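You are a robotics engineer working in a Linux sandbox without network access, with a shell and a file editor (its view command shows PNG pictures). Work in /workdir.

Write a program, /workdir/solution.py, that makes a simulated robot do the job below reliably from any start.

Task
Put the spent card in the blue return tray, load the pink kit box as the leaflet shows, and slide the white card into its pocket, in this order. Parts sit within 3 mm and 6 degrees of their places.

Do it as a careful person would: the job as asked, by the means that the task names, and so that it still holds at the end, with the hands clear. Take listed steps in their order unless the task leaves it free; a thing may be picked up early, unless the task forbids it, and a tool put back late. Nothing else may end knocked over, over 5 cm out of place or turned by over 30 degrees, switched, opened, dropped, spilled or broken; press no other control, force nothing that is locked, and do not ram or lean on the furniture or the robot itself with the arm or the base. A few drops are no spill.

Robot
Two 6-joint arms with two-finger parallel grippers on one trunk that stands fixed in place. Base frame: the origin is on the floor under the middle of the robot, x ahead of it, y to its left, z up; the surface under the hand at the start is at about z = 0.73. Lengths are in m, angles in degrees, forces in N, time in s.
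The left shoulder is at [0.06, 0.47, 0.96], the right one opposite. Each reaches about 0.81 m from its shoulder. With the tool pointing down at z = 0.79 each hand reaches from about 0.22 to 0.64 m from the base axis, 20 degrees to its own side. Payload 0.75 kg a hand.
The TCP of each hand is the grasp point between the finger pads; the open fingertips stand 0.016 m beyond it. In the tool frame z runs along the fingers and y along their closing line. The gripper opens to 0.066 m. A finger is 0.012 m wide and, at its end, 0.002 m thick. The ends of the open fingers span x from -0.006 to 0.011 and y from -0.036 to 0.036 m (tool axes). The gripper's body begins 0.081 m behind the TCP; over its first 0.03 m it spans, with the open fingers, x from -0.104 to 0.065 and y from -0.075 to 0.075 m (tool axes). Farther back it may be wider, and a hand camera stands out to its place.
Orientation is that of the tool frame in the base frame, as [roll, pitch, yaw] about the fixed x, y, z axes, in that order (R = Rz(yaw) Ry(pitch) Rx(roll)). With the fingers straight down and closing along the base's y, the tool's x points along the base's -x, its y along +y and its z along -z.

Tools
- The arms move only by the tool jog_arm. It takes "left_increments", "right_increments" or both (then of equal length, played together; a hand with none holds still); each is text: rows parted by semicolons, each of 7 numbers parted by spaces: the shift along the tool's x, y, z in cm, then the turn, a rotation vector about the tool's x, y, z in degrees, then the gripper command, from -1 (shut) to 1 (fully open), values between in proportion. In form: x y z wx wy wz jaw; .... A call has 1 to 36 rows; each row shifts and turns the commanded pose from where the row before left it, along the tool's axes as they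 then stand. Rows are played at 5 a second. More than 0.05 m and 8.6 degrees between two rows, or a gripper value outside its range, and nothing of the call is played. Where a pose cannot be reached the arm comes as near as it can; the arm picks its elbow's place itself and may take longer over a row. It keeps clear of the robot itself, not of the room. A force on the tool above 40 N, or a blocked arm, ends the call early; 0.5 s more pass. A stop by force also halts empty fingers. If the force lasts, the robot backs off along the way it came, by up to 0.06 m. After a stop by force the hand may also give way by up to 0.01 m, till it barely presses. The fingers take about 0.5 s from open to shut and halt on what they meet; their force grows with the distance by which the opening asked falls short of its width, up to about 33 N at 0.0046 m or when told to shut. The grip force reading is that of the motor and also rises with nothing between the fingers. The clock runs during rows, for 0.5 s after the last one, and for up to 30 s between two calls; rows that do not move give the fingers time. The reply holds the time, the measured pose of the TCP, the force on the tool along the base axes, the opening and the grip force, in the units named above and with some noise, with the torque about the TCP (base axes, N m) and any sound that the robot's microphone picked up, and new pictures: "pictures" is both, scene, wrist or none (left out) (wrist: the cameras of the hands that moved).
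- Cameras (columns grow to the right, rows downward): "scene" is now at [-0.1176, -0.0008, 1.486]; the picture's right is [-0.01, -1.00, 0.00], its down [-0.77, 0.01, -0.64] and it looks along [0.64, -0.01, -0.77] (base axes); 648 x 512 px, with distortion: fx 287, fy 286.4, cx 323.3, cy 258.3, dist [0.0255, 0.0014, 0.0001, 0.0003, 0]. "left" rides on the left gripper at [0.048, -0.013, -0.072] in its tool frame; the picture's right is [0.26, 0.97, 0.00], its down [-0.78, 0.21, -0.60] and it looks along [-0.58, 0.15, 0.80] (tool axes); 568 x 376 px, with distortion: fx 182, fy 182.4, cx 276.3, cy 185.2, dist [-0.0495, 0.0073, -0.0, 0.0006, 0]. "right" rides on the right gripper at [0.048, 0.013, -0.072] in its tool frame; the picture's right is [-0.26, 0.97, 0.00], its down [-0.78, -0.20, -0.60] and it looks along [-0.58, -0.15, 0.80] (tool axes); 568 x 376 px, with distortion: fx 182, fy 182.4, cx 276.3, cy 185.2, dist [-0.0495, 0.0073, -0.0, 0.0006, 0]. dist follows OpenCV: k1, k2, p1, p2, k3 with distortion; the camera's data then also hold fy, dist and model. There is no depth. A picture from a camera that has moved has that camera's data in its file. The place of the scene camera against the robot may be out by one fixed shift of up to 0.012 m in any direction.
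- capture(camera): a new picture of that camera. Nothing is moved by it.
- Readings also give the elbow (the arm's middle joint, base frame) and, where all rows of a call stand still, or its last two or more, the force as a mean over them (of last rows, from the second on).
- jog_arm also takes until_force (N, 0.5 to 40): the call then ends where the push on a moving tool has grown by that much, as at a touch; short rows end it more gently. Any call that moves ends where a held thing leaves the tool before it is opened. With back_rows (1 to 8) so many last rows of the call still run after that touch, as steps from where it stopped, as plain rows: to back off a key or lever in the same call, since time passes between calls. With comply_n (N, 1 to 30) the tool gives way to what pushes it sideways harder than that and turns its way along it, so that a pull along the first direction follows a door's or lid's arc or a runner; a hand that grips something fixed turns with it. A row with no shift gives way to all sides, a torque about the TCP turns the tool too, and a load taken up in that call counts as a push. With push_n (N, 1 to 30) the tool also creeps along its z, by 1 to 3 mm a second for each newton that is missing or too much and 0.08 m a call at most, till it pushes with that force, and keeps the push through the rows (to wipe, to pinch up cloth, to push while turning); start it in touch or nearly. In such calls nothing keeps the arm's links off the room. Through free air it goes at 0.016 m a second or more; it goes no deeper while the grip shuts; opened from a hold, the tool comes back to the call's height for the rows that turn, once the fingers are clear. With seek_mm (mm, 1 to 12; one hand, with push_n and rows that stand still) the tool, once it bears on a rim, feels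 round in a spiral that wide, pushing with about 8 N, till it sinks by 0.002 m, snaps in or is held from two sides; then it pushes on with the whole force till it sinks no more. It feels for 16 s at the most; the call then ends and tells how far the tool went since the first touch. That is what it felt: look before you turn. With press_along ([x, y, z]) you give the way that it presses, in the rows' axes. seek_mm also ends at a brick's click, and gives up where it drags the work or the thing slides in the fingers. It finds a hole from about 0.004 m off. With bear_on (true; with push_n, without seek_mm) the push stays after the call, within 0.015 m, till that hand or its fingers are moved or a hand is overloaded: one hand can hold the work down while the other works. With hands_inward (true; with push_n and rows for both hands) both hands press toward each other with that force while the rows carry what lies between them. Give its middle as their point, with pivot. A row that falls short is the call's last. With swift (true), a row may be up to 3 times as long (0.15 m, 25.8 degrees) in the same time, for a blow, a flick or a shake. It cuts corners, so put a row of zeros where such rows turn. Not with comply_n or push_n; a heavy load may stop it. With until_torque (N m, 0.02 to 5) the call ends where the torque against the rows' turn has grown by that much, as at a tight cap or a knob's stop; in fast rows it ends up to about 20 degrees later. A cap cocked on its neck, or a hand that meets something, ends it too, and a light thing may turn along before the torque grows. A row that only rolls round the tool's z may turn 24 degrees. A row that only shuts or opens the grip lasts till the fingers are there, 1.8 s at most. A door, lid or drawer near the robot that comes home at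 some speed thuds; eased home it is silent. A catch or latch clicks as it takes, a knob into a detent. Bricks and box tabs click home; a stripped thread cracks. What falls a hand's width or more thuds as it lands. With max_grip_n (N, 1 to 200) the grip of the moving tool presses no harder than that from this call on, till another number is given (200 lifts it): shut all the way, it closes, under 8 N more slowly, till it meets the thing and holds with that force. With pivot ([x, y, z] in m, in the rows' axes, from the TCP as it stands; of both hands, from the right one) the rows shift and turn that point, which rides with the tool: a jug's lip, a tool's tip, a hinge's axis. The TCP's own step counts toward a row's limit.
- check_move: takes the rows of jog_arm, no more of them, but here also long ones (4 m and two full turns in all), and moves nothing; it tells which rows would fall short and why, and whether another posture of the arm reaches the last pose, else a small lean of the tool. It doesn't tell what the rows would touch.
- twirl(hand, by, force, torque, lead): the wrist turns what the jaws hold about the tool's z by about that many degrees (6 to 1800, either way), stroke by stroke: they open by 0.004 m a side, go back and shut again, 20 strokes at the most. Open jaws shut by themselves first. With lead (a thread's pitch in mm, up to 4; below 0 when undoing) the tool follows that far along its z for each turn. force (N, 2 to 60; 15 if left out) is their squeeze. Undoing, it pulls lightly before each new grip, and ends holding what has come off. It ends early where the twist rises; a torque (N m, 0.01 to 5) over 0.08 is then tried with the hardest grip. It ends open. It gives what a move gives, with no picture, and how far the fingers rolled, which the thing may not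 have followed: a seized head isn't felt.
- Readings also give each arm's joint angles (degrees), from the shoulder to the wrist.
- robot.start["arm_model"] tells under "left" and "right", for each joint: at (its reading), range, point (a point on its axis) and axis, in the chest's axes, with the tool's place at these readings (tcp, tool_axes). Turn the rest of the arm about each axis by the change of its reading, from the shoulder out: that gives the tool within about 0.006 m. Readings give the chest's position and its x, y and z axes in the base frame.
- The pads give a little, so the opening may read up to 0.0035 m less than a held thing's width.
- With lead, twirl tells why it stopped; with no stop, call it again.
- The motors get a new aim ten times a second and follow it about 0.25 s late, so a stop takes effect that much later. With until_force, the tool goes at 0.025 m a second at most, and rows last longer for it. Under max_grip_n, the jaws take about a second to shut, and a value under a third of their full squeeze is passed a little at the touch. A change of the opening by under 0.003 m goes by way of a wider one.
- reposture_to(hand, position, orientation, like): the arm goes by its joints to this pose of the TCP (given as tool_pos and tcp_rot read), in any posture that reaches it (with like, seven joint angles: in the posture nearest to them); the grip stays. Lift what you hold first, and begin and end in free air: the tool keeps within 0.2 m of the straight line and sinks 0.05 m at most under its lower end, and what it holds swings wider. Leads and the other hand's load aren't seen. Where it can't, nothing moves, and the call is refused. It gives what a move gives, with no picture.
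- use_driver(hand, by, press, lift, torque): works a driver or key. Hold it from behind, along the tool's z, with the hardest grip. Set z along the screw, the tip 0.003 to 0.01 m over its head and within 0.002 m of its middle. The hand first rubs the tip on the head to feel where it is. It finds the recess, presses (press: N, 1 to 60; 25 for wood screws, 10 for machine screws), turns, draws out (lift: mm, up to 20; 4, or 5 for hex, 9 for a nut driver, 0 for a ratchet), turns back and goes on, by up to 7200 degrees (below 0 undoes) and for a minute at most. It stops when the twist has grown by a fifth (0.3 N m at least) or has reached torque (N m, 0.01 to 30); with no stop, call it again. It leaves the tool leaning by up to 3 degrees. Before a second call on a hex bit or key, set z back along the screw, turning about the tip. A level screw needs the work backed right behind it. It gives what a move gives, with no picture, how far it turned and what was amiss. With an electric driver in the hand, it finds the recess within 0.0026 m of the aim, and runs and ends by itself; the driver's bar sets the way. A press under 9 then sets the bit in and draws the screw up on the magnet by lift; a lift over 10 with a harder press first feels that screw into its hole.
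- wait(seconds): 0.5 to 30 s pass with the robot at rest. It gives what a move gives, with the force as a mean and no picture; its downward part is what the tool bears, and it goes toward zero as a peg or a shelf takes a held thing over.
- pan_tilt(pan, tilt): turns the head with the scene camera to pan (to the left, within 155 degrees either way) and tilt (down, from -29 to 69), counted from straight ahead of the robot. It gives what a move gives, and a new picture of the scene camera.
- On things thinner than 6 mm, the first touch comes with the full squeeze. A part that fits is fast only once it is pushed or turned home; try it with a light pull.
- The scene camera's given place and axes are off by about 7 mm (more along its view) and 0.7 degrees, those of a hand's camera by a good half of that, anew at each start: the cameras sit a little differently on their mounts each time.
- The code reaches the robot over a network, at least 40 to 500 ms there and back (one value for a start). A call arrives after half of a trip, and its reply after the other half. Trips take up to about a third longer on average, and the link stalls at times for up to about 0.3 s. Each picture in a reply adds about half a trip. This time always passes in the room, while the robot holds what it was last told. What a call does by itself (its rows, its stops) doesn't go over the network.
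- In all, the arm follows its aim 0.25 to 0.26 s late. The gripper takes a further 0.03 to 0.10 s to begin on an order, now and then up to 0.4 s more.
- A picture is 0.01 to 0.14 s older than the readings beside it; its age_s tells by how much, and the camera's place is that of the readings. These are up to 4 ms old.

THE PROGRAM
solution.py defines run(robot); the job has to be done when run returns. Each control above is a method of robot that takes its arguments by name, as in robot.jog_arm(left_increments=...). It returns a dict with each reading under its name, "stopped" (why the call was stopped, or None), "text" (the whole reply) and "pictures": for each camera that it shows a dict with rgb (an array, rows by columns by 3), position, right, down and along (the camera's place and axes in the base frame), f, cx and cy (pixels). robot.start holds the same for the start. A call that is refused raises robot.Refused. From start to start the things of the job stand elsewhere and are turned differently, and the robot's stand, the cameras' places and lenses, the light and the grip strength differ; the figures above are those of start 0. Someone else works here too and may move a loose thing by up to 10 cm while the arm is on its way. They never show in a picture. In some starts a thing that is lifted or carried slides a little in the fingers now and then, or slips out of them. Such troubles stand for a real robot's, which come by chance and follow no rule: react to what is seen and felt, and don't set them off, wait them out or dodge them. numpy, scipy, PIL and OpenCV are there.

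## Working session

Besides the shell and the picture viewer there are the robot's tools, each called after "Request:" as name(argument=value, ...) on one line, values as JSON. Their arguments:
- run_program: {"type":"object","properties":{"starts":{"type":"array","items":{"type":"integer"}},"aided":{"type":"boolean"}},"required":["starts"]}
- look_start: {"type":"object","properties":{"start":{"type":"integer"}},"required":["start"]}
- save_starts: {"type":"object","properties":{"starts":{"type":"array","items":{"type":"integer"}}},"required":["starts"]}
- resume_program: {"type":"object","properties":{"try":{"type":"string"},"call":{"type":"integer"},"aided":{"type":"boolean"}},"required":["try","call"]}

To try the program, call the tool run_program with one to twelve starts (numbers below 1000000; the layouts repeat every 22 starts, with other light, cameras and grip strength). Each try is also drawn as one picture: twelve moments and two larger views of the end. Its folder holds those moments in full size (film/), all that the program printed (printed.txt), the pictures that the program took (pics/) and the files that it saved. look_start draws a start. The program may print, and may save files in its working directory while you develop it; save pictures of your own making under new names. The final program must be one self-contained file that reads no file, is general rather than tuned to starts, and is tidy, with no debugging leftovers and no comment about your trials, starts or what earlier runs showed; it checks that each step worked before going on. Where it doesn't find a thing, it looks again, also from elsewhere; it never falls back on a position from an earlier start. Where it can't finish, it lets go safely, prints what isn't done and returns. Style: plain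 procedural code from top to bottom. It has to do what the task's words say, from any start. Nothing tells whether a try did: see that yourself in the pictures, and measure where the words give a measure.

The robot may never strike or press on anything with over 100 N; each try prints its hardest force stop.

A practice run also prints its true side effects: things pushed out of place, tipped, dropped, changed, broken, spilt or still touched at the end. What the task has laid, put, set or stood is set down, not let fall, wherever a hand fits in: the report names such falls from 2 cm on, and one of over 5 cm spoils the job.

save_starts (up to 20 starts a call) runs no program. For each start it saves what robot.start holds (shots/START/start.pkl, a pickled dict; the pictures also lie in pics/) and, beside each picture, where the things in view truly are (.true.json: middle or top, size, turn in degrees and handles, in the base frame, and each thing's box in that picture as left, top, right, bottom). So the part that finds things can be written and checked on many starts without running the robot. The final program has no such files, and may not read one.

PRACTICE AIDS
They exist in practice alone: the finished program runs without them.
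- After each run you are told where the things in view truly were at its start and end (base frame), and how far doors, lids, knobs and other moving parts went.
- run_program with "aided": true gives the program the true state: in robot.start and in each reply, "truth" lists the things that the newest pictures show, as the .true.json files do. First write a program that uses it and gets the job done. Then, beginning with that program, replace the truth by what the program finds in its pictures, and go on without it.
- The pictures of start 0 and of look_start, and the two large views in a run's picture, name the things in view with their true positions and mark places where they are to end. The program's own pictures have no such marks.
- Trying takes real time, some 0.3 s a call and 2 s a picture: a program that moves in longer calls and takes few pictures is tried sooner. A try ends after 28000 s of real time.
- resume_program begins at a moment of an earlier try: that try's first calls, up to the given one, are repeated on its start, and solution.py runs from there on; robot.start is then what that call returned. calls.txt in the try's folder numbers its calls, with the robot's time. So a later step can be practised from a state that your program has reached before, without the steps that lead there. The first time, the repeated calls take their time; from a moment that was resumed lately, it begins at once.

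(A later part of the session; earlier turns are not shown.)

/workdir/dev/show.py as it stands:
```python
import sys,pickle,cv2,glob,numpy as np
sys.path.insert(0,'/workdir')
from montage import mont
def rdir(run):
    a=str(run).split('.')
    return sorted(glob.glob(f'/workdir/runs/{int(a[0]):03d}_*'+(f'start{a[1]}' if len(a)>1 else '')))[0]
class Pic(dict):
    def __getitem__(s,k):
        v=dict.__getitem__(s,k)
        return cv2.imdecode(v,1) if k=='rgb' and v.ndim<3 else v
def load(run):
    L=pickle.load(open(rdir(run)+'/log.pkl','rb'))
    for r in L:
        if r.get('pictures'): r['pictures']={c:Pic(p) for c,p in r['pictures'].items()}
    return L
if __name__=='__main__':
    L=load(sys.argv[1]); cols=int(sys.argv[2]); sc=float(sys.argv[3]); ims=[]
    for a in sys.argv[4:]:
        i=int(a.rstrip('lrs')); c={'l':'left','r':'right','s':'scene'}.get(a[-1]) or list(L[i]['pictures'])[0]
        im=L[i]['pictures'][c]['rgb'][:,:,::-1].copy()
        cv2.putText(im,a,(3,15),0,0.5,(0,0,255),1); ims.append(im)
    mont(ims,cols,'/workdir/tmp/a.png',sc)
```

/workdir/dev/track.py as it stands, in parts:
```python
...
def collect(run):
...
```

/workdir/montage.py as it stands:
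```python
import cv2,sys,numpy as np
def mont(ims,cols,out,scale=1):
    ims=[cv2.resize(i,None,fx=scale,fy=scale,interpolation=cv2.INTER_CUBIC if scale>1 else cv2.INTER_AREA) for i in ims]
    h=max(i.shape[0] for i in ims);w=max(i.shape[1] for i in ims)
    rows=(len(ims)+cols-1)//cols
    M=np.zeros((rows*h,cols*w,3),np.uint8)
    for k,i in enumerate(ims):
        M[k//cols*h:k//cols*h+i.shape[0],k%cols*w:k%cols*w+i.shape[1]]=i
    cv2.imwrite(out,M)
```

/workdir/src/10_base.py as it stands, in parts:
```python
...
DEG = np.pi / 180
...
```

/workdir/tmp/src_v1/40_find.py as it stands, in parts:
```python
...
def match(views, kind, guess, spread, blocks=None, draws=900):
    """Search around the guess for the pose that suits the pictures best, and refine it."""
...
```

Request:
run_program(starts=[28,41,38,40], aided=true)

```text
start 28: the program ran to its end; ended at 957 s after 548 calls; force stops 2, the hardest at 64 N; side effects: none; picture: runs/015_start28/film.png
truly, at the start (base frame, m): spent card middle [0.368, -0.05, 0.907], turned -90.0 degrees; blue return tray top [0.623, -0.458, 0.733], turned -105.0 degrees; divider middle [0.584, 0.328, 0.786], turned -117.0 degrees; divider middle [0.561, 0.283, 0.786], turned -117.0 degrees; flanged pin middle [0.442, -0.381, 0.759], turned 11.0 degrees; flanged pin middle [0.293, -0.395, 0.755], turned 101.0 degrees; flanged pin middle [0.306, -0.223, 0.755], turned -144.0 degrees; hex stopper middle [0.282, -0.301, 0.747], turned 166.0 degrees; hex stopper middle [0.458, -0.57, 0.747], turned 86.0 degrees; hex stopper middle [0.287, -0.077, 0.747], turned 70.0 degrees; bump stop middle [0.421, -0.48, 0.757], turned -102.0 degrees; bump stop middle [0.304, -0.568, 0.753], turned -83.0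 degrees; order card middle [0.538, 0.238, 0.775], turned -27.0 degrees; kit box middle [0.514, -0.05, 0.844], turned -90.0 degrees; picking tray middle [0.42, -0.415, 0.735], turned -90.0 degrees; slotted stand middle [0.561, 0.283, 0.745], turned -117.0 degrees
truly, at the end (base frame, m): spent card middle [0.626, -0.449, 0.735], turned -105.0 degrees; blue return tray top [0.62, -0.456, 0.733], turned -105.0 degrees; divider middle [0.519, 0.005, 0.852], turned -90.0 degrees; divider middle [0.519, -0.105, 0.852], turned 90.0 degrees; flanged pin middle [0.59, 0.06, 0.849], turned -60.0 degrees; flanged pin middle [0.45, 0.059, 0.849], turned 82.0 degrees; flanged pin middle [0.521, 0.061, 0.849], turned -84.0 degrees; hex stopper middle [0.52, -0.049, 0.844], turned -90.0 degrees; hex stopper middle [0.59, -0.05, 0.844], turned 91.0 degrees; hex stopper middle [0.451, -0.05, 0.844], turned -29.0 degrees; bump stop middle [0.561, -0.16, 0.847], turned -58.0 degrees; bump stop middle [0.48, -0.161, 0.847], turned -23.0 degrees; order card middle [0.365, -0.05, 0.907], turned -90.0 degrees; picking tray middle [0.424, -0.398, 0.735], turned -90.0 degrees; return tray middle [0.62, -0.456, 0.752], turned -105.0 degrees

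start 41: the program ran to its end; ended at 1413 s after 928 calls; force stops 2, the hardest at 40 N; side effects: none; picture: runs/015_start41/film.png
truly, at the start (base frame, m): spent card middle [0.468, 0.0, 0.907], turned -90.0 degrees; blue return tray top [0.724, -0.372, 0.733], turned -102.0 degrees; divider middle [0.626, 0.357, 0.786], turned -85.0 degrees; divider middle [0.63, 0.307, 0.786], turned -85.0 degrees; flanged pin middle [0.414, -0.158, 0.755], turned -39.0 degrees; flanged pin middle [0.508, -0.427, 0.759], turned -157.0 degrees; flanged pin middle [0.373, -0.306, 0.755], turned -32.0 degrees; hex stopper middle [0.56, -0.237, 0.747], turned 128.0 degrees; hex stopper middle [0.411, -0.513, 0.747], turned -24.0 degrees; hex stopper middle [0.555, -0.365, 0.751], turned -37.0 degrees; bump stop middle [0.488, -0.305, 0.757], turned 156.0 degrees; bump stop middle [0.476, -0.537, 0.753], turned -4.0 degrees; order card middle [0.634, 0.256, 0.775], turned 5.0 degrees; kit box middle [0.614, 0.0, 0.844], turned -90.0 degrees; picking tray middle [0.52, -0.365, 0.735], turned -90.0 degrees
truly, at the end (base frame, m): spent card middle [0.734, -0.375, 0.735], turned -100.0 degrees; blue return tray top [0.724, -0.372, 0.733], turned -102.0 degrees; divider middle [0.62, -0.056, 0.852], turned 89.0 degrees; divider middle [0.621, 0.055, 0.852], turned -91.0 degrees; flanged pin middle [0.554, 0.111, 0.849], turned -36.0 degrees; flanged pin middle [0.693, 0.109, 0.849], turned -10.0 degrees; flanged pin middle [0.623, 0.11, 0.849], turned 129.0 degrees; hex stopper middle [0.622, -0.001, 0.844], turned 89.0 degrees; hex stopper middle [0.552, 0.0, 0.844], turned 149.0 degrees; hex stopper middle [0.692, -0.001, 0.844], turned -92.0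 degrees; bump stop middle [0.66, -0.11, 0.847], turned -153.0 degrees; bump stop middle [0.581, -0.109, 0.847], turned -34.0 degrees; order card middle [0.467, 0.0, 0.907], turned -91.0 degrees; picking tray middle [0.52, -0.364, 0.735], turned -90.0 degrees

start 38: the program ran to its end; ended at 678 s after 265 calls; force stops 0; side effects: kb plug2 on the floor; picture: runs/015_start38/film.png
truly, at the start (base frame, m): spent card middle [0.368, 0.1, 0.907], turned -90.0 degrees; blue return tray top [0.67, -0.278, 0.733], turned -62.0 degrees; divider middle [0.553, 0.498, 0.786], turned -63.0 degrees; divider middle [0.576, 0.453, 0.786], turned -63.0 degrees; flanged pin middle [0.301, -0.169, 0.755], turned 43.0 degrees; flanged pin middle [0.408, -0.226, 0.759], turned 20.0 degrees; flanged pin middle [0.476, -0.282, 0.759], turned 150.0 degrees; hex stopper middle [0.319, -0.412, 0.747], turned -169.0 degrees; hex stopper middle [0.288, -0.116, 0.747], turned 6.0 degrees; hex stopper middle [0.405, -0.421, 0.747], turned -30.0 degrees; bump stop middle [0.378, -0.138, 0.755], turned -108.0 degrees; bump stop middle [0.279, -0.29, 0.753], turned 134.0 degrees; order card middle [0.599, 0.408, 0.775], turned 27.0 degrees; kit box middle [0.514, 0.1, 0.844], turned -90.0 degrees; picking tray middle [0.42, -0.265, 0.735], turned -90.0 degrees
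truly, at the end (base frame, m): spent card middle [0.68, -0.275, 0.735], turned 116.0 degrees; blue return tray top [0.67, -0.278, 0.733], turned -62.0 degrees; divider middle [0.553, 0.498, 0.786], turned -63.0 degrees; divider middle [0.576, 0.453, 0.786], turned -63.0 degrees; flanged pin middle [0.59, 0.21, 0.849], turned 133.0 degrees; flanged pin middle [0.521, 0.211, 0.849], turned 159.0 degrees; flanged pin middle [0.451, 0.21, 0.849], turned 37.0 degrees; hex stopper middle [0.319, -0.412, 0.747], turned -169.0 degrees; hex stopper middle [0.317, -0.027, 0.743], turned -27.0 degrees; hex stopper middle [0.125, -0.226, 0.013], turned -59.0 degrees; bump stop middle [0.378, -0.138, 0.755], turned -108.0 degrees; bump stop middle [0.279, -0.29, 0.753], turned 134.0 degrees; order card middle [0.599, 0.408, 0.775], turned 27.0 degrees; picking tray middle [0.42, -0.265, 0.735], turned -90.0 degrees; kit box middle [0.516, 0.1, 0.844], turned -90.0 degrees; return tray middle [0.67, -0.278, 0.752], turned -62.0 degrees

start 40: the program ran to its end; ended at 1034 s after 594 calls; force stops 6, the hardest at 48 N; side effects: none; picture: runs/015_start40/film.png
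truly, at the start (base frame, m): spent card middle [0.468, 0.05, 0.907], turned -90.0 degrees; blue return tray top [0.697, -0.295, 0.733], turned -89.0 degrees; divider middle [0.56, 0.473, 0.786], turned -60.0 degrees; divider middle [0.585, 0.43, 0.786], turned -60.0 degrees; flanged pin middle [0.678, -0.473, 0.755], turned 12.0 degrees; flanged pin middle [0.454, -0.382, 0.759], turned 109.0 degrees; flanged pin middle [0.44, -0.478, 0.755], turned 85.0 degrees; hex stopper middle [0.406, -0.06, 0.747], turned 155.0 degrees; hex stopper middle [0.537, -0.227, 0.751], turned 125.0 degrees; hex stopper middle [0.583, -0.308, 0.751], turned 27.0 degrees; bump stop middle [0.388, -0.225, 0.753], turned 4.0 degrees; bump stop middle [0.368, -0.357, 0.753], turned 88.0 degrees; order card middle [0.61, 0.386, 0.775], turned 30.0 degrees; kit box middle [0.614, 0.05, 0.844], turned -90.0 degrees; picking tray middle [0.52, -0.315, 0.735], turned -90.0 degrees
truly, at the end (base frame, m): spent card middle [0.705, -0.295, 0.735], turned -87.0 degrees; blue return tray top [0.696, -0.296, 0.733], turned -90.0 degrees; divider middle [0.56, 0.473, 0.786], turned -60.0 degrees; divider middle [0.585, 0.43, 0.786], turned -60.0 degrees; flanged pin middle [0.565, 0.159, 0.849], turned 154.0 degrees; flanged pin middle [0.705, 0.159, 0.849], turned -94.0 degrees; flanged pin middle [0.635, 0.159, 0.849], turned -67.0 degrees; hex stopper middle [0.705, 0.049, 0.844], turned 150.0 degrees; hex stopper middle [0.389, 0.337, 0.747], turned 168.0 degrees; hex stopper middle [0.635, 0.049, 0.844], turned 149.0 degrees; bump stop middle [0.388, -0.225, 0.753], turned 4.0 degrees; bump stop middle [0.368, -0.357, 0.753], turned 88.0 degrees; order card middle [0.61, 0.386, 0.775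], turned 30.0 degrees; slotted stand middle [0.585, 0.43, 0.745], turned -60.0 degrees; kit box middle [0.629, 0.049, 0.844], turned -90.0 degrees; picking tray middle [0.52, -0.315, 0.735], turned -90.0 degrees
```

```bash
cd /workdir && cat pr.sh && for s in 28 41 38 40; do echo == $s; grep -E "Setback|SETBACK|SNAG|Done|cpu|Trouble|Error|File" runs/015_start$s/printed.txt | cut -c1-220; done
```

```text
#!/bin/bash
# print log of run N (default newest)
cd /workdir/runs; n=${1:-$(ls | tail -1 | cut -c1-3)}
for d in $(printf %03d $((10#$n)))_*${2:+start$2}; do echo "== $d"; grep -v '^ *$' $d/printed.txt | cut -c1-${W:-260}; done
== 28
[105]   SNAG 0.017559789605314402
Setback: the stopper is not where it was.
[175] SETBACK None
Setback: the right arm stopped: stopped in row 4 (right hand): the force on the tool passed its limit at 40 N (the readings are from after the stop); the commanded pose is now the measured one.
[237] SETBACK 483.1
Setback: the right arm stopped: stopped in row 6 (right hand): the force on the tool passed its limit at 64 N (the readings are from after the stop); the commanded pose is now the measured one.
[325] SETBACK 628.6
[520]   SNAG 0.006492327656953484
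Done.
cpu 96.729160697 wall 1230.1046023368835 calls 549 pics 230
== 41
[132]   SNAG 0.007208671784360493
[139]   SNAG 0.011096853010716015
[148]   SNAG 0.013110736818317911
[157]   SNAG 0.018805080104127042
[167]   SNAG 0.019700831630720173
[175]   SNAG 0.019855073969428483
Setback: the pin does not go in.
[176] SETBACK 317.9
Setback: the right arm does not reach.
[415] SETBACK 715.0
Setback: the right arm stopped: stopped in row 5 (right hand): the force on the tool passed its limit at 40 N (the readings are from after the stop); the commanded pose is now the measured one.
[418] SETBACK 719.4
Setback: the right arm stopped: stopped in row 7 (right hand): the force on the tool passed its limit at 40 N (the readings are from after the stop); the commanded pose is now the measured one.
[421] SETBACK 724.3
Setback: the right arm does not reach.
[483] SETBACK 816.4
[502]   SNAG 0.005432648784023844
[569]   SNAG 0.004480703573421924
[806]   SNAG 0.009222311961566504
[822]   SNAG 0.009475842852949085
[836]   SNAG 0.010219782460375304
[850]   SNAG 0.0086429107369283
[867]   SNAG 0.009748033212098633
[883]   SNAG 0.01099331086313221
Setback: the white card does not go in.
[884] SETBACK 1361.4
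Done.
cpu 129.82135329599998 wall 1855.9957466125488 calls 929 pics 362
== 38
Setback: the left arm stopped: stopped in row 11 (left hand): the held thing left the tool; the commanded pose is now the measured one.
[215] SETBACK 499.5
Setback: the left arm stopped: stopped in row 9 (left hand): the held thing left the tool; the commanded pose is now the measured one.
[240] SETBACK 591.6
Setback: the stopper does not show in the right hand.
[264] SETBACK None
  File "solution.py", line 1798, in achieve
  File "solution.py", line 1776, in advance
  File "solution.py", line 1676, in put
  File "solution.py", line 1641, in lower
  File "solution.py", line 1549, in check_hold
    raise Trouble(f"the {thing['kind']} does not show in the {hand} hand")
<run_path>.Trouble: the stopper does not show in the right hand
  File "solution.py", line 1849, in run
  File "solution.py", line 1821, in run
  File "solution.py", line 1803, in achieve
  File "solution.py", line 1786, in take_stock
  File "solution.py", line 932, in grip
  File "solution.py", line 774, in play
    raise Trouble(f"the {hand} arm stopped: {reply['stopped']}")
<run_path>.Trouble: the right arm stopped: stopped in row 1 (right hand): the held thing left the tool; the commanded pose is now the measured one
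cpu 90.804680036 wall 714.7951579093933 calls 266 pics 105
== 40
[132]   SNAG 0.00844625067851583
[137]   SNAG 0.008585586987867946
[142]   SNAG 0.009835706250233958
[150]   SNAG 0.010309748164149382
[158]   SNAG 0.00580616448560696
[167]   SNAG 0.005775977841599347
Setback: the pin does not go in.
[168] SETBACK 295.4
Setback: the pin is not where it was.
[237] SETBACK None
[310]   SNAG 0.008159316250821419
[319]   SNAG 0.008912443166115822
[328]   SNAG 0.008787202407196243
[335]   SNAG 0.00922028914326345
Setback: the left arm does not reach.
[337] SETBACK None
[422]   SNAG 0.008235933990698246
[430]   SNAG 0.007980498612522119
[437]   SNAG 0.0072237373339406885
[447]   SNAG 0.008735322628628417
[457]   SNAG 0.007267292253524335
[465]   SNAG 0.007213574996416866
Setback: the left arm does not reach.
[465] SETBACK None
Setback: the left arm stopped: stopped in row 6 (left hand): the force on the tool passed its limit at 45 N (the readings are from after the stop); the commanded pose is now the measured one.
[548] SETBACK 951.0
Setback: the left arm stopped: stopped in row 4 (left hand): the force on the tool passed its limit at 46 N (the readings are from after the stop); the commanded pose is now the measured one.
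[553] SETBACK 960.9
Setback: the left arm stopped: stopped in row 5 (left hand): the force on the tool passed its limit at 43 N (the readings are from after the stop); the commanded pose is now the measured one.
[560] SETBACK 972.4
Setback: the left arm stopped: stopped in row 21 (left hand): the force on the tool passed its limit at 47 N (the readings are from after the stop); the commanded pose is now the measured one.
[569] SETBACK 989.8
Setback: the left arm stopped: stopped in row 5 (left hand): the force on the tool passed its limit at 40 N (the readings are from after the stop); the commanded pose is now the measured one.
[577] SETBACK 1008.0
Setback: the left arm stopped: stopped in row 1 (left hand): the force on the tool passed its limit at 48 N (the readings are from after the stop); the commanded pose is now the measured one.
[594] SETBACK 1034.0
  File "solution.py", line 1849, in run
  File "solution.py", line 1821, in run
  File "solution.py", line 1808, in achieve
    raise Trouble(f"giving up on the {goal['kind']}")
<run_path>.Trouble: giving up on the stopper
cpu 109.751141994 wall 1245.3576092720032 calls 595 pics 199
```

```bash
cd /workdir && cat > p.sh <<'EOF'
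#!/bin/bash
# p.sh run start from to : printed lines whose call number is in the range
f=$(printf /workdir/runs/%03d_start%s/printed.txt $1 $2)
awk -v a=$3 -v b=$4 '{ if (match($0,/^\[[0-9]+\]/)) n=substr($0,2,RLENGTH-2)+0; if (n>=a && n<=b && $0 !~ /^ *$/) print }' $f | grep -v -E "${X:-settle}" | sed -E 's/ +/ /g; s/\[ /[/g' | cut -c1-${W:-200}
EOF
chmod +x p.sh; ./p.sh 15 28 98 112; ./p.sh 15 28 172 250;  ./p.sh 15 28 312 330
```

```text
[98] locate pin (70.5 106.1 116.9 | yaw -70.1 lean 0.5) moved [0.3 -0.57 0.28 -0.11 -0.38 0.11] 97 0.78 0.60 (86, 0.83) w 19.1
[101] stage 1 [0.51 -0.04 2.04] [-12.2, -13.7, -0.1]
[102] locate pin (70.2 109.6 114.5 | yaw -70.1 lean 0.4) moved [-0.21 0.32 -0.26 -0.11 0.39 -0.14] 97 0.74 0.60 (89, 0.87) w 19.1
[104] stage 2 [3.87 3.17 19.33] [-2.4, -2.1, 4.0]
[105] locate pin (75.4 113.8 110.6 | yaw -69.9 lean 0.4) moved [-0.27 1.84 -1.76 -1.98 -1.06 0.11] 84 0.73 0.64 (83, 0.88) w 19.1
[105] SNAG 0.017559789605314402
[106] stage 1 [0.24 -0.3 -2.92] [14.3, 14.6, -2.9]
[107] locate pin (70.1 110.2 109.3 | yaw -69.9 lean 1.1) moved [-0.05 -0.27 0.01 -0.83 -0.14 -0.07] 81 0.67 0.56 (84, 0.85) w 19.2
[110] stage 2 [0.9 0.07 1.5 ] [4.6, 3.8, 2.8]
[111] locate pin (68.6 108.6 95.7 | yaw -69.9 lean 0.6) moved [0.69 -2.24 1.09 -0.93 -0.41 0.01] 27 0.70 0.48 (86, 0.8) w 19.2
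[173] locate pin (-69.2 109.8 92.4 | yaw -20.0 lean 1.4) moved [0.77 0.09 -1.62 -0.98 -1.03 -0. ] 56 0.84 0.81 (136, 0.78) 
[173] truth [([70, 110, 94], -60.0, 0), ([-70, 109, 94], 82.0, 0), ([1, 111, 94], -84.0, 0)]
[173] PLAN stopper (-62.1 -519.2 0.6 | yaw 54.7 lean 0.0) -3.4 right take [0. -0. 21.5] (-62.4 -519.5 30.7 | yaw -135.3 lean 156.0) -> goal (70.0 0.0 97.0 | yaw 0.0 lean 0.0)
[175] locate stopper (-29.3 -528.9 3.2 | yaw 58.2 lean 0.0) moved [10.89 -32.35 2.58 0. 0. 3.42] 72 0.31 0.27 ('nobox', 0) 
Setback: the stopper is not where it was.
[175] SETBACK None
[175] truth [([-238, -251, 0], 166.0, 0), ([-11, -525, 0], 85.0, 0), ([-233, -27, 0], 70.0, 0)]
[183] fallen? stopper 0.47 (-13.3 -523.7 2.0 | yaw 0.0 lean 0.0) 0.64 266 (-10.7 -526.7 -4.3 | yaw -4.1 lean 0.0)
[183] fallen? stopper 0.35 (-15.8 -521.2 36.0 | yaw 0.0 lean 180.0) 0.43 248 (-14.8 -523.3 29.3 | yaw -3.9 lean 177.0)
[187] fallen? stopper 0.59 (-12.0 -522.5 2.0 | yaw 0.0 lean 0.0) 0.78 181 (-11.7 -523.8 1.9 | yaw -4.4 lean 0.0)
[187] fallen? stopper 0.50 (-14.5 -522.5 36.0 | yaw 0.0 lean 180.0) 0.68 145 (-12.0 -524.4 27.3 | yaw -3.7 lean 175.9)
[187] truth [([-238, -251, 0], 166.0, 0), ([-11, -525, 0], 85.0, 0), ([-233, -27, 0], 70.0, 0)]
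[187] PLAN stopper (-11.7 -523.8 1.9 | yaw -4.4 lean 0.0) -3.4 right take [0. -0. 21.5] (-12.1 -524.1 32.0 | yaw -134.4 lean 156.0) -> goal (70.0 0.0 97.0 | yaw 0.0 lean 0.0)
[189] locate stopper (-11.2 -522.9 -2.8 | yaw -4.5 lean 0.0) moved [0.39 0.92 -4.69 0.01 0.01 -0.16] 102 0.84 0.75 ('nobox', 0) 
[191] locate stopper (-11.2 -522.5 -3.2 | yaw -4.4 lean 0.0) moved [0.04 0.38 -0.47 0.01 0.01 0.17] 208 0.77 0.75 ('nobox', 0) 
[195] locate stopper (-10.5 -526.9 21.8 | yaw -1.1 lean 1.3) moved [-0.2 -1.64 0.34 -0.88 0.01 3.4 ] 76 0.84 0.86 ('nobox', 0) w 22.3
[195] PLAN stopper (-10.5 -526.9 21.8 | yaw -1.1 lean 1.3) -1.0 right carry [1.6 2.69 22.06] (71.2 2.2 127.6 | yaw -133.4 lean 155.3) -> goal (70.0 0.0 97.0 | yaw 0.0 lean 0.0)
[197] locate stopper (77.6 -5.9 133.6 | yaw 1.1 lean 0.5) moved [-0.47 -0.11 0. 0.07 0.52 1.61] 77 0.95 0.83 (107, 0.83) w 22.3
[199] stage 0 [6.25 -0.36 7.48] [16.8, 11.9, -1.4]
[200] locate stopper (76.4 -0.4 124.1 | yaw 0.2 lean 1.4) moved [0.1 0.19 -0. 0.64 -0.12 0.66] 78 0.94 0.83 (103, 0.87) w 22.3
[206] stage 1 [0.05 1.44 -2.15] [5.6, 4.2, 1.0]
[207] locate stopper (70.1 1.5 110.6 | yaw 0.6 lean 0.1) moved [0. -0.01 -0.01 -0.09 0.19 0.46] 78 0.83 0.75 (92, 0.82) w 22.3
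[213] stage 2 [1.31 0.71 2.14] [-11.3, -7.9, -1.6]
[214] locate stopper (69.2 -0.8 99.4 | yaw -0.7 lean 7.1) moved [-2.29 -1.78 1.2 -5.13 5.67 -0.52] 58 0.79 0.65 (79, 0.86) w 22.3
[217] locate stopper (69.2 -0.5 98.1 | yaw 0.2 lean 0.6) moved [-0.78 -0.52 1.14 0.52 -0.33 0.24] 79 0.83 0.72 (129, 0.74) 
[217] truth [([-238, -251, 0], 166.0, 0), ([70, 0, 97], 91.0, 0), ([-233, -27, 0], 70.0, 0)]
[217] PLAN stopper (-237.8 -250.4 3.1 | yaw 14.9 lean 0.0) -2.9 right take [-0. 0. 21.5] (-237.0 -252.1 32.9 | yaw 114.9 lean 172.0) -> goal (0.0 0.0 97.0 | yaw 0.0 lean 0.0)
[220] locate stopper (-243.8 -254.5 0.6 | yaw 16.3 lean 0.0) moved [-6.83 -2.46 -2.51 -0. -0. 1.44] 92 0.78 0.82 ('nobox', 0) 
[222] locate stopper (-243.7 -254.7 -0.0 | yaw 16.5 lean 0.0) moved [0.03 -0.24 -0.59 -0. -0.01 0.13] 189 0.83 0.81 ('nobox', 0) 
[230] locate stopper (-239.9 -255.5 23.1 | yaw 16.7 lean 2.2) moved [0.16 -3.29 -1.06 1.6 0.08 0.24] 59 0.88 0.78 ('nobox', 0) w 22.9
[230] PLAN stopper (-239.9 -255.5 23.1 | yaw 16.7 lean 2.2) -0.2 right carry [-0.07 3.29 21.79] (-1.6 -0.7 127.2 | yaw -140.2 lean 170.2) -> goal (0.0 0.0 97.0 | yaw 0.0 lean 0.0)
[233] locate stopper (0.3 -1.0 122.0 | yaw 120.0 lean 0.6) moved [0.03 0.74 1.37 -1.61 -0.01 0.3 ] 58 0.83 0.71 (175, 0.86) w 22.3
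[234] stage 0 [-4.7 -5.1 -11.4] [-10.4, -9.2, 7.0]
[235] locate stopper (-5.3 -5.4 106.2 | yaw 120.5 lean 1.4) moved [0.03 0.57 0.85 -0.79 -0.2 0.7 ] 58 0.88 0.74 (160, 0.85) w 23.0
Setback: the right arm stopped: stopped in row 4 (right hand): the force on the tool passed its limit at 40 N (the readings are from after the stop); the commanded pose is now the measured one.
[237] SETBACK 483.1
[237] truth [([-5, -4, 127], -91.0, 0), ([70, 0, 97], 91.0, 0), ([-233, -27, 0], 70.0, 0)]
[239] locate stopper (-2.4 -2.7 117.1 | yaw 119.7 lean 1.1) moved [-0.02 -0.84 -0.67 -0.37 0.08 0.03] 58 0.85 0.74 (167, 0.83) w 22.7
[239] PLAN stopper (-2.4 -2.7 117.1 | yaw 119.7 lean 1.1) -2.4 right carry [-0.03 1.84 20.34] (0.0 0.3 125.6 | yaw -141.3 lean 173.0) -> goal (0.0 0.0 97.0 | yaw 0.0 lean 0.0)
[241] locate stopper (1.3 1.1 155.7 | yaw 120.0 lean 2.9) moved [-0.1 -0.04 -0.15 0.23 0.14 0.02] 59 0.78 0.78 (189, 0.8) w 22.7
[243] stage 0 [3.63 3.73 20.19] [-11.4, -10.8, -3.3]
[244] locate stopper (4.1 3.7 135.3 | yaw 119.7 lean 1.9) moved [-0.13 -0.49 -1.48 0.72 -0.37 -0.31] 62 0.85 0.75 (180, 0.85) w 22.7
[249] stage 1 [0.33 -1.27 -2.97] [-9.1, -7.4, -3.1]
[250] locate stopper (-0.6 -1.4 111.8 | yaw 119.7 lean 0.6) moved [0.25 0.98 1.8 -0.67 0.04 -0.07] 59 0.78 0.71 (162, 0.86) w 22.7
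[315] stage 2 [1.14 0.9 2.41] [-0.3, -0.6, 5.6]
[316] locate bump stop (40.3 -109.6 102.0 | yaw 50.1 lean 0.3) moved [-0.69 0.21 0.54 0.13 0.6 0.05] 48 0.85 0.65 (105, 0.86) w 37.9
[319] locate bump stop (40.8 -109.7 90.4 | yaw 50.2 lean 2.1) moved [0.72 -0.43 -3.64 0.59 1.97 0.14] 60 0.87 0.75 (202, 0.88) 
[319] truth [([41, -110, 94], -58.0, 0), ([-216, -518, 0], -83.0, 0)]
[319] PLAN bump stop (-214.0 -516.7 1.4 | yaw -0.0 lean 0.0) -3.2 right take [0. 0. 23.] (-211.2 -517.7 32.4 | yaw 160.0 lean 180.0) -> goal (-40.0 -110.0 94.0 | yaw 0.0 lean 0.0)
[322] locate bump stop (-220.9 -518.5 -3.9 | yaw -0.0 lean 0.0) moved [-6.88 -1.82 -5.3 -0.01 0.01 0. ] 75 0.65 0.87 ('nobox', 0) 
[324] locate bump stop (-220.1 -518.9 -5.4 | yaw -0.0 lean 0.1) moved [0.79 -0.43 -1.48 0.01 0.04 -0. ] 154 0.66 0.85 ('nobox', 0) 
Setback: the right arm stopped: stopped in row 6 (right hand): the force on the tool passed its limit at 64 N (the readings are from after the stop); the commanded pose is now the measured one.
[325] SETBACK 628.6
[325] truth [([41, -110, 94], -58.0, 0), ([-216, -520, -1], -83.0, 5)]
[325] PLAN bump stop (-220.1 -518.9 -5.4 | yaw -0.0 lean 0.1) -4.7 right take [0. 0. 23.] (-217.2 -520.0 25.6 | yaw 160.0 lean 179.9) -> goal (-40.0 -110.0 94.0 | yaw 0.0 lean 0.0)
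[327] locate bump stop (-219.8 -518.6 -3.9 | yaw -0.0 lean 0.1) moved [0.32 0.3 1.52 0.01 0.01 0. ] 78 0.69 0.71 ('nobox', 0) 
[329] locate bump stop (-219.8 -518.7 -3.5 | yaw 0.0 lean 0.1) moved [-0.07 -0.04 0.41 0.01 0.03 -0. ] 155 0.73 0.74 ('nobox', 0) 
```

```bash
cd /workdir && cat dev/track.py dev/cmds.py; X=zzz ./p.sh 15 28 230 250
```

```text
import sys,pickle; sys.path.insert(0,'/workdir/dev')
from off import *
def collect(run):
    L=load(run); state(L,0,5); cmd={h:read_pose(L[0],h) for h in HANDS}; out=[]; way={h:np.zeros(6) for h in HANDS}
    for i,r in enumerate(L):
        if r['call']!='jog_arm': continue
        h='left' if 'left_increments' in r['args'] else 'right'; q0=S.arms[h]['q'].copy(); C=[solve_joints(h,cmd[h])]
        for row in r['args'][h+'_increments'].split(';'):
            v=np.array(row.split(),float); cmd[h]=cmd[h]@twist(v[:6]*np.repeat([.01,DEG],3)); C.append(solve_joints(h,cmd[h]))
        note(r)
        if r['stopped']: cmd[h]=read_pose(r,h); continue
        if any(c is None for c in C): continue
        held=[t['kind'] for t in r['things'] if t['at']=='hand' and t['hand']==h]
        out.append(dict(run=run,i=i,h=h,q0=q0,q=S.arms[h]['q'].copy(),C=np.array(C),held=held[0] if held else None,tag=r['tag'],F=r[h+'_contact_force']))
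    return out
if __name__=='__main__':
    D=sum([collect(r) for r in sys.argv[1:]],[]); pickle.dump(D,open('/workdir/tmp/track.pkl','wb')); print(len(D))
import sys; sys.path.insert(0,'/workdir/dev')
from off import *
def cmds(L):
    state(L,3); C={h:read_pose(L[0],h) for h in HANDS}; out=[]
    for i,r in enumerate(L):
        q0={h:S.arms[h]['q'].copy() for h in HANDS}
        if 'left_tool_pos' in r: note(r)
        if r['call']!='jog_arm': continue
        for h in HANDS:
            t=r['args'].get(h+'_increments')
            if not t: continue
            qs=[solve_joints(h,C[h])]
            for row in t.split(';'):
                v=np.array(row.split(),float); C[h]=C[h]@twist(v[:6]/np.repeat([100,1/DEG],3)); qs.append(solve_joints(h,C[h]))
            out.append((i,h,np.array(qs)/DEG,q0[h]/DEG,S.arms[h]['q']/DEG,r['tag']))
    return out
if __name__=='__main__':
  for run in sys.argv[1:]:
    for i,h,qs,q0,q,tag in cmds(load(run)):
        if i>31: print(i,h[0],len(qs)-1,'dc',qs[-1]-qs[0],'dq',q-q0,'trail',q-qs[-1],tag[5:30])
[230] locate stopper (-239.9 -255.5 23.1 | yaw 16.7 lean 2.2) moved [0.16 -3.29 -1.06 1.6 0.08 0.24] 59 0.88 0.78 ('nobox', 0) w 22.9
[230] PLAN stopper (-239.9 -255.5 23.1 | yaw 16.7 lean 2.2) -0.2 right carry [-0.07 3.29 21.79] (-1.6 -0.7 127.2 | yaw -140.2 lean 170.2) -> goal (0.0 0.0 97.0 | yaw 0.0 lean 0.0)
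[233] locate stopper (0.3 -1.0 122.0 | yaw 120.0 lean 0.6) moved [0.03 0.74 1.37 -1.61 -0.01 0.3 ] 58 0.83 0.71 (175, 0.86) w 22.3
[234] stage 0 [-4.7 -5.1 -11.4] [-10.4, -9.2, 7.0]
[235] locate stopper (-5.3 -5.4 106.2 | yaw 120.5 lean 1.4) moved [0.03 0.57 0.85 -0.79 -0.2 0.7 ] 58 0.88 0.74 (160, 0.85) w 23.0
[235] settle [-5.34 -5.45 -3.13]
[236] settle [5.83 4.84 8.39]
Setback: the right arm stopped: stopped in row 4 (right hand): the force on the tool passed its limit at 40 N (the readings are from after the stop); the commanded pose is now the measured one.
[237] SETBACK 483.1
[237] truth [([-5, -4, 127], -91.0, 0), ([70, 0, 97], 91.0, 0), ([-233, -27, 0], 70.0, 0)]
[239] locate stopper (-2.4 -2.7 117.1 | yaw 119.7 lean 1.1) moved [-0.02 -0.84 -0.67 -0.37 0.08 0.03] 58 0.85 0.74 (167, 0.83) w 22.7
[239] PLAN stopper (-2.4 -2.7 117.1 | yaw 119.7 lean 1.1) -2.4 right carry [-0.03 1.84 20.34] (0.0 0.3 125.6 | yaw -141.3 lean 173.0) -> goal (0.0 0.0 97.0 | yaw 0.0 lean 0.0)
[241] locate stopper (1.3 1.1 155.7 | yaw 120.0 lean 2.9) moved [-0.1 -0.04 -0.15 0.23 0.14 0.02] 59 0.78 0.78 (189, 0.8) w 22.7
[243] stage 0 [3.63 3.73 20.19] [-11.4, -10.8, -3.3]
[244] locate stopper (4.1 3.7 135.3 | yaw 119.7 lean 1.9) moved [-0.13 -0.49 -1.48 0.72 -0.37 -0.31] 62 0.85 0.75 (180, 0.85) w 22.7
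[244] settle [4.11 3.67 5.62]
[245] settle [-0.13 1.71 -1.21]
[246] settle [1.07 2.76 2.08]
[247] settle [1.91 1.22 2.32]
[248] settle [1.78 0.67 3.33]
[249] stage 1 [0.33 -1.27 -2.97] [-9.1, -7.4, -3.1]
[250] locate stopper (-0.6 -1.4 111.8 | yaw 119.7 lean 0.6) moved [0.25 0.98 1.8 -0.67 0.04 -0.07] 59 0.78 0.71 (162, 0.86) w 22.7
[250] settle [-0.58 -1.39 -0.24]
```

```bash
cd /workdir && export OPENBLAS_NUM_THREADS=1 && cat > dev/tr2.py <<'EOF'
from track import *
run,a,b=sys.argv[1],int(sys.argv[2]),int(sys.argv[3])
L=load(run)
for d in collect(run):
    if a<=d['i']<=b:
        C=d['C']/DEG; st=L[d['i']].get('state'); lag=pickle.loads(st)[1][d['h']]['lag'][:,1]/DEG if st else ''
        print(d['i'],d['h'][0],len(C)-1,'q',(d['q']/DEG)[1:3].round(1),'dc',(C[-1]-C[0])[[0,1,2,4]],'dq',((d['q']-d['q0'])/DEG)[[0,1,2,4]],'trail',(d['q']/DEG-C[-1])[[0,1,2,4]],lag,d['tag'][12:24])
EOF
python3 dev/tr2.py 15.28 196 256
```

```text
196 r 36 q [60.5 25.1] dc [ 60.86  29.56 -77.44  28.86] dq [ 60.3   29.11 -79.95  30.3 ] trail [-0.14  1.99 -3.25  1.89] [0.09 2.98] travel<hover
198 r 6 q [59.4 29.2] dc [ 0.68 -4.02  5.22 -4.57] dq [ 0.65 -1.08  4.11 -3.9 ] trail [-0.17  4.93 -4.35  2.56]  glide<lower<
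199 r 4 q [59.3 29.6] dc [ 0.    0.01  0.17 -0.18] dq [ 0.04 -0.13  0.38 -0.31] trail [-0.14  4.79 -4.15  2.43]  glide<lower<
201 r 4 q [60.8 26.9] dc [ 0.24  3.69 -2.08  1.85] dq [ 0.    1.47 -2.68  2.45] trail [-0.38  2.57 -4.74  3.03]  glide<settle
202 r 2 q [61.  26.3] dc [ 0.25 -2.81  0.55 -0.8 ] dq [ 0.36  0.2  -0.64 -0.35] trail [-0.27  5.58 -5.92  3.48]  glide<settle
203 r 3 q [59.6 28.4] dc [ 0.05 -0.7   0.55 -0.55] dq [ 0.12 -1.41  2.09 -1.5 ] trail [-0.21  4.86 -4.38  2.53]  glide<settle
204 r 3 q [59.4 29.5] dc [ 0.   -0.07  0.55 -0.15] dq [ 0.12 -0.19  1.11 -0.59] trail [-0.08  4.74 -3.82  2.09]  glide<settle
205 r 5 q [59.2 31.4] dc [-0.21  0.    1.28 -0.56] dq [-0.04 -0.18  1.89 -1.08] trail [ 0.09  4.56 -3.21  1.57]  glide<lower<
206 r 3 q [59.7 31.1] dc [-0.    3.01 -0.    0.07] dq [-0.02  0.51 -0.27  0.38] trail [ 0.07  2.06 -3.48  1.89]  glide<lower<
208 r 1 q [59.3 31.5] dc [ 0.   -3.57  1.23 -0.96] dq [-0.01 -0.44  0.38 -0.2 ] trail [ 0.06  5.19 -4.34  2.65]  glide<settle
209 r 1 q [58.5 32.5] dc [ 0.   -0.31  0.55 -0.23] dq [-0.02 -0.75  1.05 -0.57] trail [ 0.04  4.76 -3.84  2.3 ]  glide<settle
210 r 1 q [58.5 33.5] dc [-0.    3.29 -0.    0.34] dq [-0.01  0.02  0.98 -0.03] trail [ 0.03  1.49 -2.85  1.94]  glide<settle
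211 r 1 q [58.7 33.3] dc [ 0.    0.17 -0.53  0.1 ] dq [-0.03  0.17 -0.21  0.31] trail [ 0.    1.48 -2.53  2.14]  glide<settle
212 r 5 q [58.9 35. ] dc [-0.    0.51  2.37 -3.03] dq [ 0.05  0.23  1.73 -3.38] trail [ 0.06  1.21 -3.17  1.79]  glide<lower<
213 r 3 q [58.9 35.3] dc [-0.    0.04 -0.38  0.1 ] dq [-0.   -0.05  0.25 -0.13] trail [ 0.05  1.12 -2.54  1.56]  glide<lower<
215 r 4 q [59.3 35.1] dc [0. 0. 0. 0.] dq [-0.06  0.37 -0.22  0.4 ] trail [-0.    1.49 -2.76  1.95] [0.9  3.73] en_and_withd
216 r 6 q [53.7 38.3] dc [ 0.   -7.8   2.89  2.58] dq [-0.01 -5.55  3.27  1.85] trail [-0.02  3.74 -2.38  1.22]  glide<open_a
218 r 36 q [  7.5 137.8] dc [  5.86 -41.83  98.08 -25.31] dq [  5.65 -46.2   99.47 -25.73] trail [-0.23 -0.63 -0.98  0.81] [0.9  3.73] travel<close
219 r 3 q [  8.1 138. ] dc [ 0.    0.63  0.18 -0.8 ] dq [ 0.    0.61  0.21 -0.7 ] trail [-0.23 -0.64 -0.95  0.91] [0.9  3.73] travel<close
221 r 3 q [ 10.6 139. ] dc [ 0.39  2.44  0.95 -3.34] dq [ 0.14  2.45  0.97 -3.49] trail [-0.48 -0.64 -0.93  0.76]  glide<close_
223 r 5 q [ 16.4 139.4] dc [-0.55  6.13 -0.25 -5.4 ] dq [-0.28  5.83  0.43 -5.09] trail [-0.21 -0.94 -0.25  1.07]  glide<close_
224 r 3 q [ 17.1 139. ] dc [ 0.    0.31 -0.55  0.34] dq [-0.13  0.71 -0.46 -0.43] trail [-0.34 -0.53 -0.15  0.3 ]  glide<settle
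225 r 3 q [ 16.  138.5] dc [ 0.2  -2.77 -0.55  0.33] dq [ 0.37 -1.13 -0.45  0.42] trail [-0.16  1.1  -0.06  0.39]  glide<settle
226 r 1 q [ 16.8 138.3] dc [-0.34  2.64 -0.36  0.09] dq [-0.31  0.83 -0.23 -0.12] trail [-0.14 -0.71  0.07  0.18]  glide<settle
227 r 1 q [ 17. 138.] dc [-0.    0.05 -0.23  0.16] dq [-0.05  0.23 -0.31  0.1 ] trail [-0.19 -0.53 -0.01  0.11]  glide<settle
228 r 4 q [ 17.1 137.8] dc [0. 0. 0. 0.] dq [ 0.09  0.05 -0.18  0.13] trail [-0.1  -0.48 -0.18  0.24] [-1.08  2.52] ke<advance<a
229 r 4 q [ 12.  137.8] dc [ 0.   -6.65 -0.    4.47] dq [-0.09 -5.08 -0.03  4.08] trail [-0.19  1.09 -0.21 -0.15]  glide<rise<t
231 r 36 q [39.2 51.2] dc [  6.54  27.89 -86.52  48.35] dq [  6.68  27.24 -86.58  49.08] trail [-0.05  0.43 -0.27  0.58] [-1.08  2.52] travel<hover
232 r 9 q [57.7 30.2] dc [ -7.1   16.56 -17.16   0.52] dq [ -7.17  18.45 -21.02   2.49] trail [-0.12  2.33 -4.13  2.56] [-1.08  2.52] travel<hover
234 r 3 q [59.2 30.3] dc [-0.14  3.06  0.    1.2 ] dq [-0.18  1.49  0.11  0.72] trail [-0.16  0.76 -4.02  2.08]  glide<lower<
236 r 3 q [61.6 18.3] dc [ 0.23  2.63 -8.65  3.42] dq [  0.1    2.45 -11.97   5.41] trail [-0.3   0.58 -7.34  4.07]  glide<settle
238 r 2 q [62.4 21.5] dc [0. 0. 0. 0.] dq [-0.02  0.02  0.59 -0.53] trail [ 0.   -0.05  0.75 -0.63] [-0.17  2.52] ke_stock<ach
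240 r 6 q [56.3 26.6] dc [ 0.03 -6.72  6.12 -3.66] dq [-0.01 -6.13  5.11 -2.96] trail [-0.04  0.54 -0.26  0.06] [-0.17  2.52] travel<hover
242 r 11 q [58.6 25.5] dc [-0.05  5.22 -2.2  -0.23] dq [ 0.03  2.27 -1.11 -0.89] trail [ 0.04 -2.41  0.82 -0.6 ]  glide<lower<
243 r 7 q [58.6 25.8] dc [ 0.03 -0.08  0.34 -0.26] dq [-0.01 -0.    0.26 -0.15] trail [ 0.01 -2.34  0.74 -0.49]  glide<lower<
245 r 4 q [58.6 29.9] dc [ 0.38 -2.11  4.27 -2.49] dq [ 0.28  0.04  4.16 -2.64] trail [-0.09 -0.19  0.63 -0.64]  glide<settle
246 r 1 q [58.3 28.5] dc [-0.3   0.28 -1.05  0.8 ] dq [-0.   -0.32 -1.42  1.08] trail [ 0.21 -0.79  0.26 -0.36]  glide<settle
247 r 1 q [58.3 28.3] dc [-0.1   0.47 -0.17  0.31] dq [-0.19  0.02 -0.2   0.28] trail [ 0.11 -1.24  0.23 -0.39]  glide<settle
248 r 1 q [58.  28.2] dc [ 0.    0.46 -0.06  0.15] dq [-0.1  -0.29 -0.08  0.32] trail [ 0.01 -1.99  0.21 -0.22]  glide<settle
249 r 5 q [59.1 29.4] dc [ 0.18  0.48  1.49 -1.14] dq [ 0.11  1.11  1.18 -1.04] trail [-0.07 -1.36 -0.1  -0.12]  glide<lower<
251 r 1 q [60.1 26.6] dc [-0.3   2.58 -5.23  3.03] dq [-0.11  0.99 -2.78  1.73] trail [ 0.12 -2.95  2.34 -1.42]  glide<settle
252 r 1 q [61.6 23.3] dc [-0.    0.6  -0.55  0.55] dq [-0.01  1.48 -3.31  1.9 ] trail [ 0.11 -2.08 -0.42 -0.07]  glide<settle
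253 r 2 q [58.5 24.4] dc [-0.   -4.9   1.05 -0.65] dq [ 0.   -3.09  1.09 -1.21] trail [ 0.11 -0.27 -0.37 -0.63]  glide<settle
254 r 6 q [61.3 25.2] dc [-0.    4.85 -0.46  0.52] dq [-0.01  2.81  0.83  0.73] trail [ 0.1  -2.31  0.92 -0.42]  glide<settle
255 r 5 q [59.2 28.1] dc [ 0.   -4.69  4.36 -4.05] dq [-0.02 -2.07  2.91 -3.41] trail [ 0.08  0.3  -0.53  0.23]  glide<lower<
256 r 7 q [60.6 29.3] dc [-0.    4.26  0.15 -0.19] dq [-0.02  1.35  1.18 -0.99] trail [ 0.06 -2.61  0.5  -0.57]  glide<lower<
```

```bash
cd /workdir && export OPENBLAS_NUM_THREADS=1 && python3 - <<'EOF'
import sys,re,collections; sys.path.insert(0,'dev')
from show import load
for run in ('15.28','15.41','15.40','15.38'):
    L=load(run); c=collections.OrderedDict()
    for i,r in enumerate(L):
        if r['call']=='jog_arm':
            t=r['text'].split('\n')[0]; k=re.sub(r'[-\d.]+','#',t)[:200]; c.setdefault(k,[]).append(i)
    for k,v in c.items(): print(run,len(v),v[:8],k)
print(L[100]['text'] if L[100]['call']=='jog_arm' else L[101]['text'])
EOF
python3 dev/tr2.py 15.28 30 196 | awk 'NR%3==0' | cut -c1-170 | head -40
```

```text
15.28 321 [3, 4, 6, 8, 10, 12, 14, 16] t: #
15.41 569 [3, 4, 6, 8, 10, 12, 14, 16] t: #
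15.40 398 [3, 4, 6, 8, 10, 12, 14, 16] t: #
15.38 163 [3, 4, 6, 8, 10, 12, 14, 16] t: #
t: 251.2
left_tool_pos: [0.588, 0.2021, 0.9018]
left_tcp_rot: [179.2, 31.4, -165.1]
left_contact_force: [-2.6, 1.8, 0.1]
left_mean force: [-0.01, 0.25, 0.57]
left_moment: [-0.13, -0.09, -0.09]
left_grip_width: 0.0191
left_finger_force: 28.8
left_joint angles: [34.8, 38.6, 0.0, 67.8, -29.2, 56.4, 62.7]
left_elbow: [0.2523, 0.3372, 1.1557]
right_tool_pos: [0.3103, -0.5259, 1.0702]
right_tcp_rot: [-174.5, -1.4, 179.4]
right_contact_force: [1.9, -0.4, -0.5]
right_mean force: [2.32, -0.12, -0.25]
right_moment: [-0.04, 0.01, -0.02]
right_grip_width: 0.0304
right_finger_force: 0.0
right_joint angles: [-8.2, -19.1, 0.0, 107.9, -5.7, 91.9, -7.9]
right_elbow: [0.0174, -0.4609, 1.265]
left joints allow a turn about the tool's z of: [230.0, -110.0]
chest position: [0.0, 0.0, 0.9598]
chest axes: [[1.0, 0.0, 0.0], [0.0, 1.0, 0.0], [0.0, 0.0, 1.0]]
head pan, tilt: [0.1, 50.0]
35 l 10 q [34.9 55.1] dc [-1.65  0.   -0.63 -0.  ] dq [-1.67  0.02 -0.33 -0.08] trail [ 0.53 -0.21  0.18  0.22] [-0.44  1.46] travel<look_
41 r 10 q [33.3 59.2] dc [-1.46 -3.59  2.26 -0.92] dq [-1.12 -1.16  1.41 -1.05] trail [ 0.05  2.38 -0.69  0.4 ] [-0.17  2.13] travel<look_
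47 r 13 q [  9.7 108.9] dc [ -0.    27.56 -31.39   4.4 ] dq [  0.52  28.19 -31.31   4.61] trail [ 0.1  -0.17 -0.02  0.21] [-1.17  2.37] travel<look_
53 r 13 q [ -8.7 131.1] dc [ 19.38 -15.3   19.44  -3.65] dq [ 19.74 -15.9   19.85  -4.27] trail [-0.01  0.97 -0.22 -0.13] [-0.23  2.24] travel<look_
59 r 4 q [36.  54.7] dc [-1.34  2.65 -2.38  1.5 ] dq [-1.35  3.51 -4.18  2.62] trail [ 0.22  0.09 -0.33  0.44]  glide<close_
63 r 4 q [34.8 61.7] dc [0. 0. 0. 0.] dq [ 0.02 -0.09  0.12 -0.09] trail [-0.07  1.85  0.    0.04] [-0.19  1.93] ke<advance<a
71 r 8 q [33.1 90.4] dc [ 1.51  3.62  0.37 -2.8 ] dq [ 1.57  3.79  0.42 -2.98] trail [-0.08 -0.25 -0.29  0.2 ]  glide<lay_ca
76 r 10 q [37.8 91.2] dc [ 0.58  6.89  0.83 -4.96] dq [ 0.58  4.73  0.66 -4.51] trail [ 0.02 -0.3  -0.39  0.49]  glide<lay_ca
79 r 9 q [38.4 95.8] dc [ 1.09 -2.68  4.98 -3.41] dq [ 1.01 -0.28  4.44 -3.18] trail [-0.01  2.05 -0.8   0.54]  glide<lay_ca
84 r 15 q [48.6 55.5] dc [ -6.53  22.16 -42.84  47.97] dq [ -6.58  20.27 -43.    47.9 ] trail [0.04 0.03 0.16 0.13] [-0.31  2.  ] travel<look_
90 r 6 q [ 40.6 102.4] dc [ 1.66  3.75  1.05 -4.25] dq [ 1.79  3.79  1.07 -4.41] trail [-0.05 -0.06 -0.74  0.61]  glide<close_
94 r 36 q [36.  48.6] dc [ 47.77   0.69 -55.84 -39.93] dq [ 47.5   -1.52 -54.29 -39.78] trail [-0.04  0.01  0.79 -0.  ] [-0.09  2.09] travel<hover
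99 r 2 q [64.7 27.8] dc [-0.01  1.29 -2.53  1.25] dq [ 0.06  1.44 -2.73  1.35] trail [-0.2   0.32  0.09  0.45]  glide<settle
103 r 7 q [65.2 26. ] dc [ 0.06  1.66  0.35 -1.77] dq [ 0.12 -0.15 -0.83 -1.11] trail [-0.14 -1.2  -2.62  2.05]  glide<lower<
108 r 1 q [61.1 37.1] dc [ 0.02 -1.05  2.45 -2.12] dq [ 0.01 -0.8   2.   -1.9 ] trail [-0.24  3.63 -1.63  1.31]  glide<settle
112 r 4 q [61.6 39.5] dc [0. 0. 0. 0.] dq [ 0.01  0.03  0.12 -0.09] trail [-0.17  0.28 -1.13  0.79] [-0.02  2.7 ] en_and_withd
116 r 3 q [ 13.3 134.1] dc [-0.    0.    0.11 -0.  ] dq [-0.11  0.03  0.16  0.11] trail [-0.07 -0.56 -0.45  0.03] [-0.02  2.7 ] travel<close
121 r 2 q [ 23.4 133.7] dc [-0.04  0.05 -0.32  0.32] dq [-0.21  0.04 -0.19 -0.01] trail [-0.27 -0.57  0.21  0.12]  glide<settle
124 r 4 q [ 18.7 133.4] dc [ 0.   -6.68  0.62  1.52] dq [ 0.23 -4.79  0.21  1.52] trail [-0.29  1.38 -0.54  0.04]  glide<rise<t
129 r 4 q [58.  34.7] dc [ 0.01 -3.87  3.32 -3.63] dq [-0.   -0.82  2.27 -3.33] trail [-0.02  4.02 -2.43  1.64]  glide<lower<
133 r 3 q [58.1 37.1] dc [ 0.    3.7  -0.    0.09] dq [0.12 0.66 0.37 0.09] trail [-0.01  0.27 -0.52  0.62]  glide<lower<
137 r 2 q [58.2 35.1] dc [-0.   -0.06  1.05 -0.23] dq [ 0.    0.01  0.89 -0.42] trail [-0.05  3.79 -2.15  1.57]  glide<settle
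141 r 4 q [59.1 38.3] dc [0. 0. 0. 0.] dq [-0.07 -0.11  0.88 -0.52] trail [-0.16  0.22 -1.7   0.74] [-0.43  2.77] en_and_withd
145 r 1 q [  4.2 145.3] dc [0. 0. 0. 0.] dq [-0.04 -0.06  0.11 -0.03] trail [ 0.3   0.87 -0.5   0.49] [-0.43  2.77] travel<close
150 r 2 q [ 13.5 146.5] dc [-0.36  0.23 -0.3  -0.05] dq [ 0.01  0.51 -0.4  -0.2 ] trail [ 0.61 -0.55  0.    0.63]  glide<settle
153 r 4 q [  8.3 146.1] dc [ 0.   -5.51  0.    4.02] dq [ 0.01 -5.09 -0.02  3.39] trail [ 0.31  1.37 -0.37  0.11]  glide<rise<t
159 r 2 q [56.5 35. ] dc [ 0.17  1.35 -1.66  1.03] dq [ 0.13  1.85 -2.17  1.45] trail [-0.42  1.06 -1.7   1.54]  glide<settle
162 r 1 q [54.9 36.5] dc [-0.   -0.44  0.55 -0.17] dq [ 0.03 -0.69  1.3  -0.7 ] trail [-0.18  3.9  -2.31  1.44]  glide<settle
166 r 1 q [52.1 44.5] dc [-0.07  3.72 -0.95  0.59] dq [-0.02  0.96 -0.38  0.34] trail [ 0.16  0.63 -0.99  0.75]  glide<settle
169 r 6 q [52.5 46.3] dc [-0.    4.16  2.25 -3.  ] dq [-0.11  0.79  2.5  -3.69] trail [-0.02  0.5  -2.19  1.01]  glide<lower<
174 r 33 q [ 22.4 119.3] dc [-77.5  -24.04  70.26 -24.88] dq [-76.82 -25.32  70.9  -25.46] trail [ 0.65  2.1  -0.93  0.67] [-0.02  2.95] travel<close
180 r 13 q [-16.4 138.9] dc [  0.33 -27.24  30.13  -4.44] dq [  0.13 -25.96  29.77  -4.29] trail [-0.36  1.36 -0.78  0.27] [0.06 2.66] travel<look_
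186 r 12 q [29.8 91.4] dc [ 1.36  2.91  0.   -0.05] dq [ 1.25  0.39  0.61 -0.39] trail [ 0.18  0.23 -0.72  0.57] [0.08 2.98] travel<look_
192 r 5 q [ 34.8 105.2] dc [ 0.77  4.14 -0.91 -3.11] dq [ 0.97  3.93 -0.92 -3.5 ] trail [ 0.46  0.01 -0.05  0.5 ]  glide<close_
196 r 36 q [60.5 25.1] dc [ 60.86  29.56 -77.44  28.86] dq [ 60.3   29.11 -79.95  30.3 ] trail [-0.14  1.99 -3.25  1.89] [0.09 2.98] travel<hover
```

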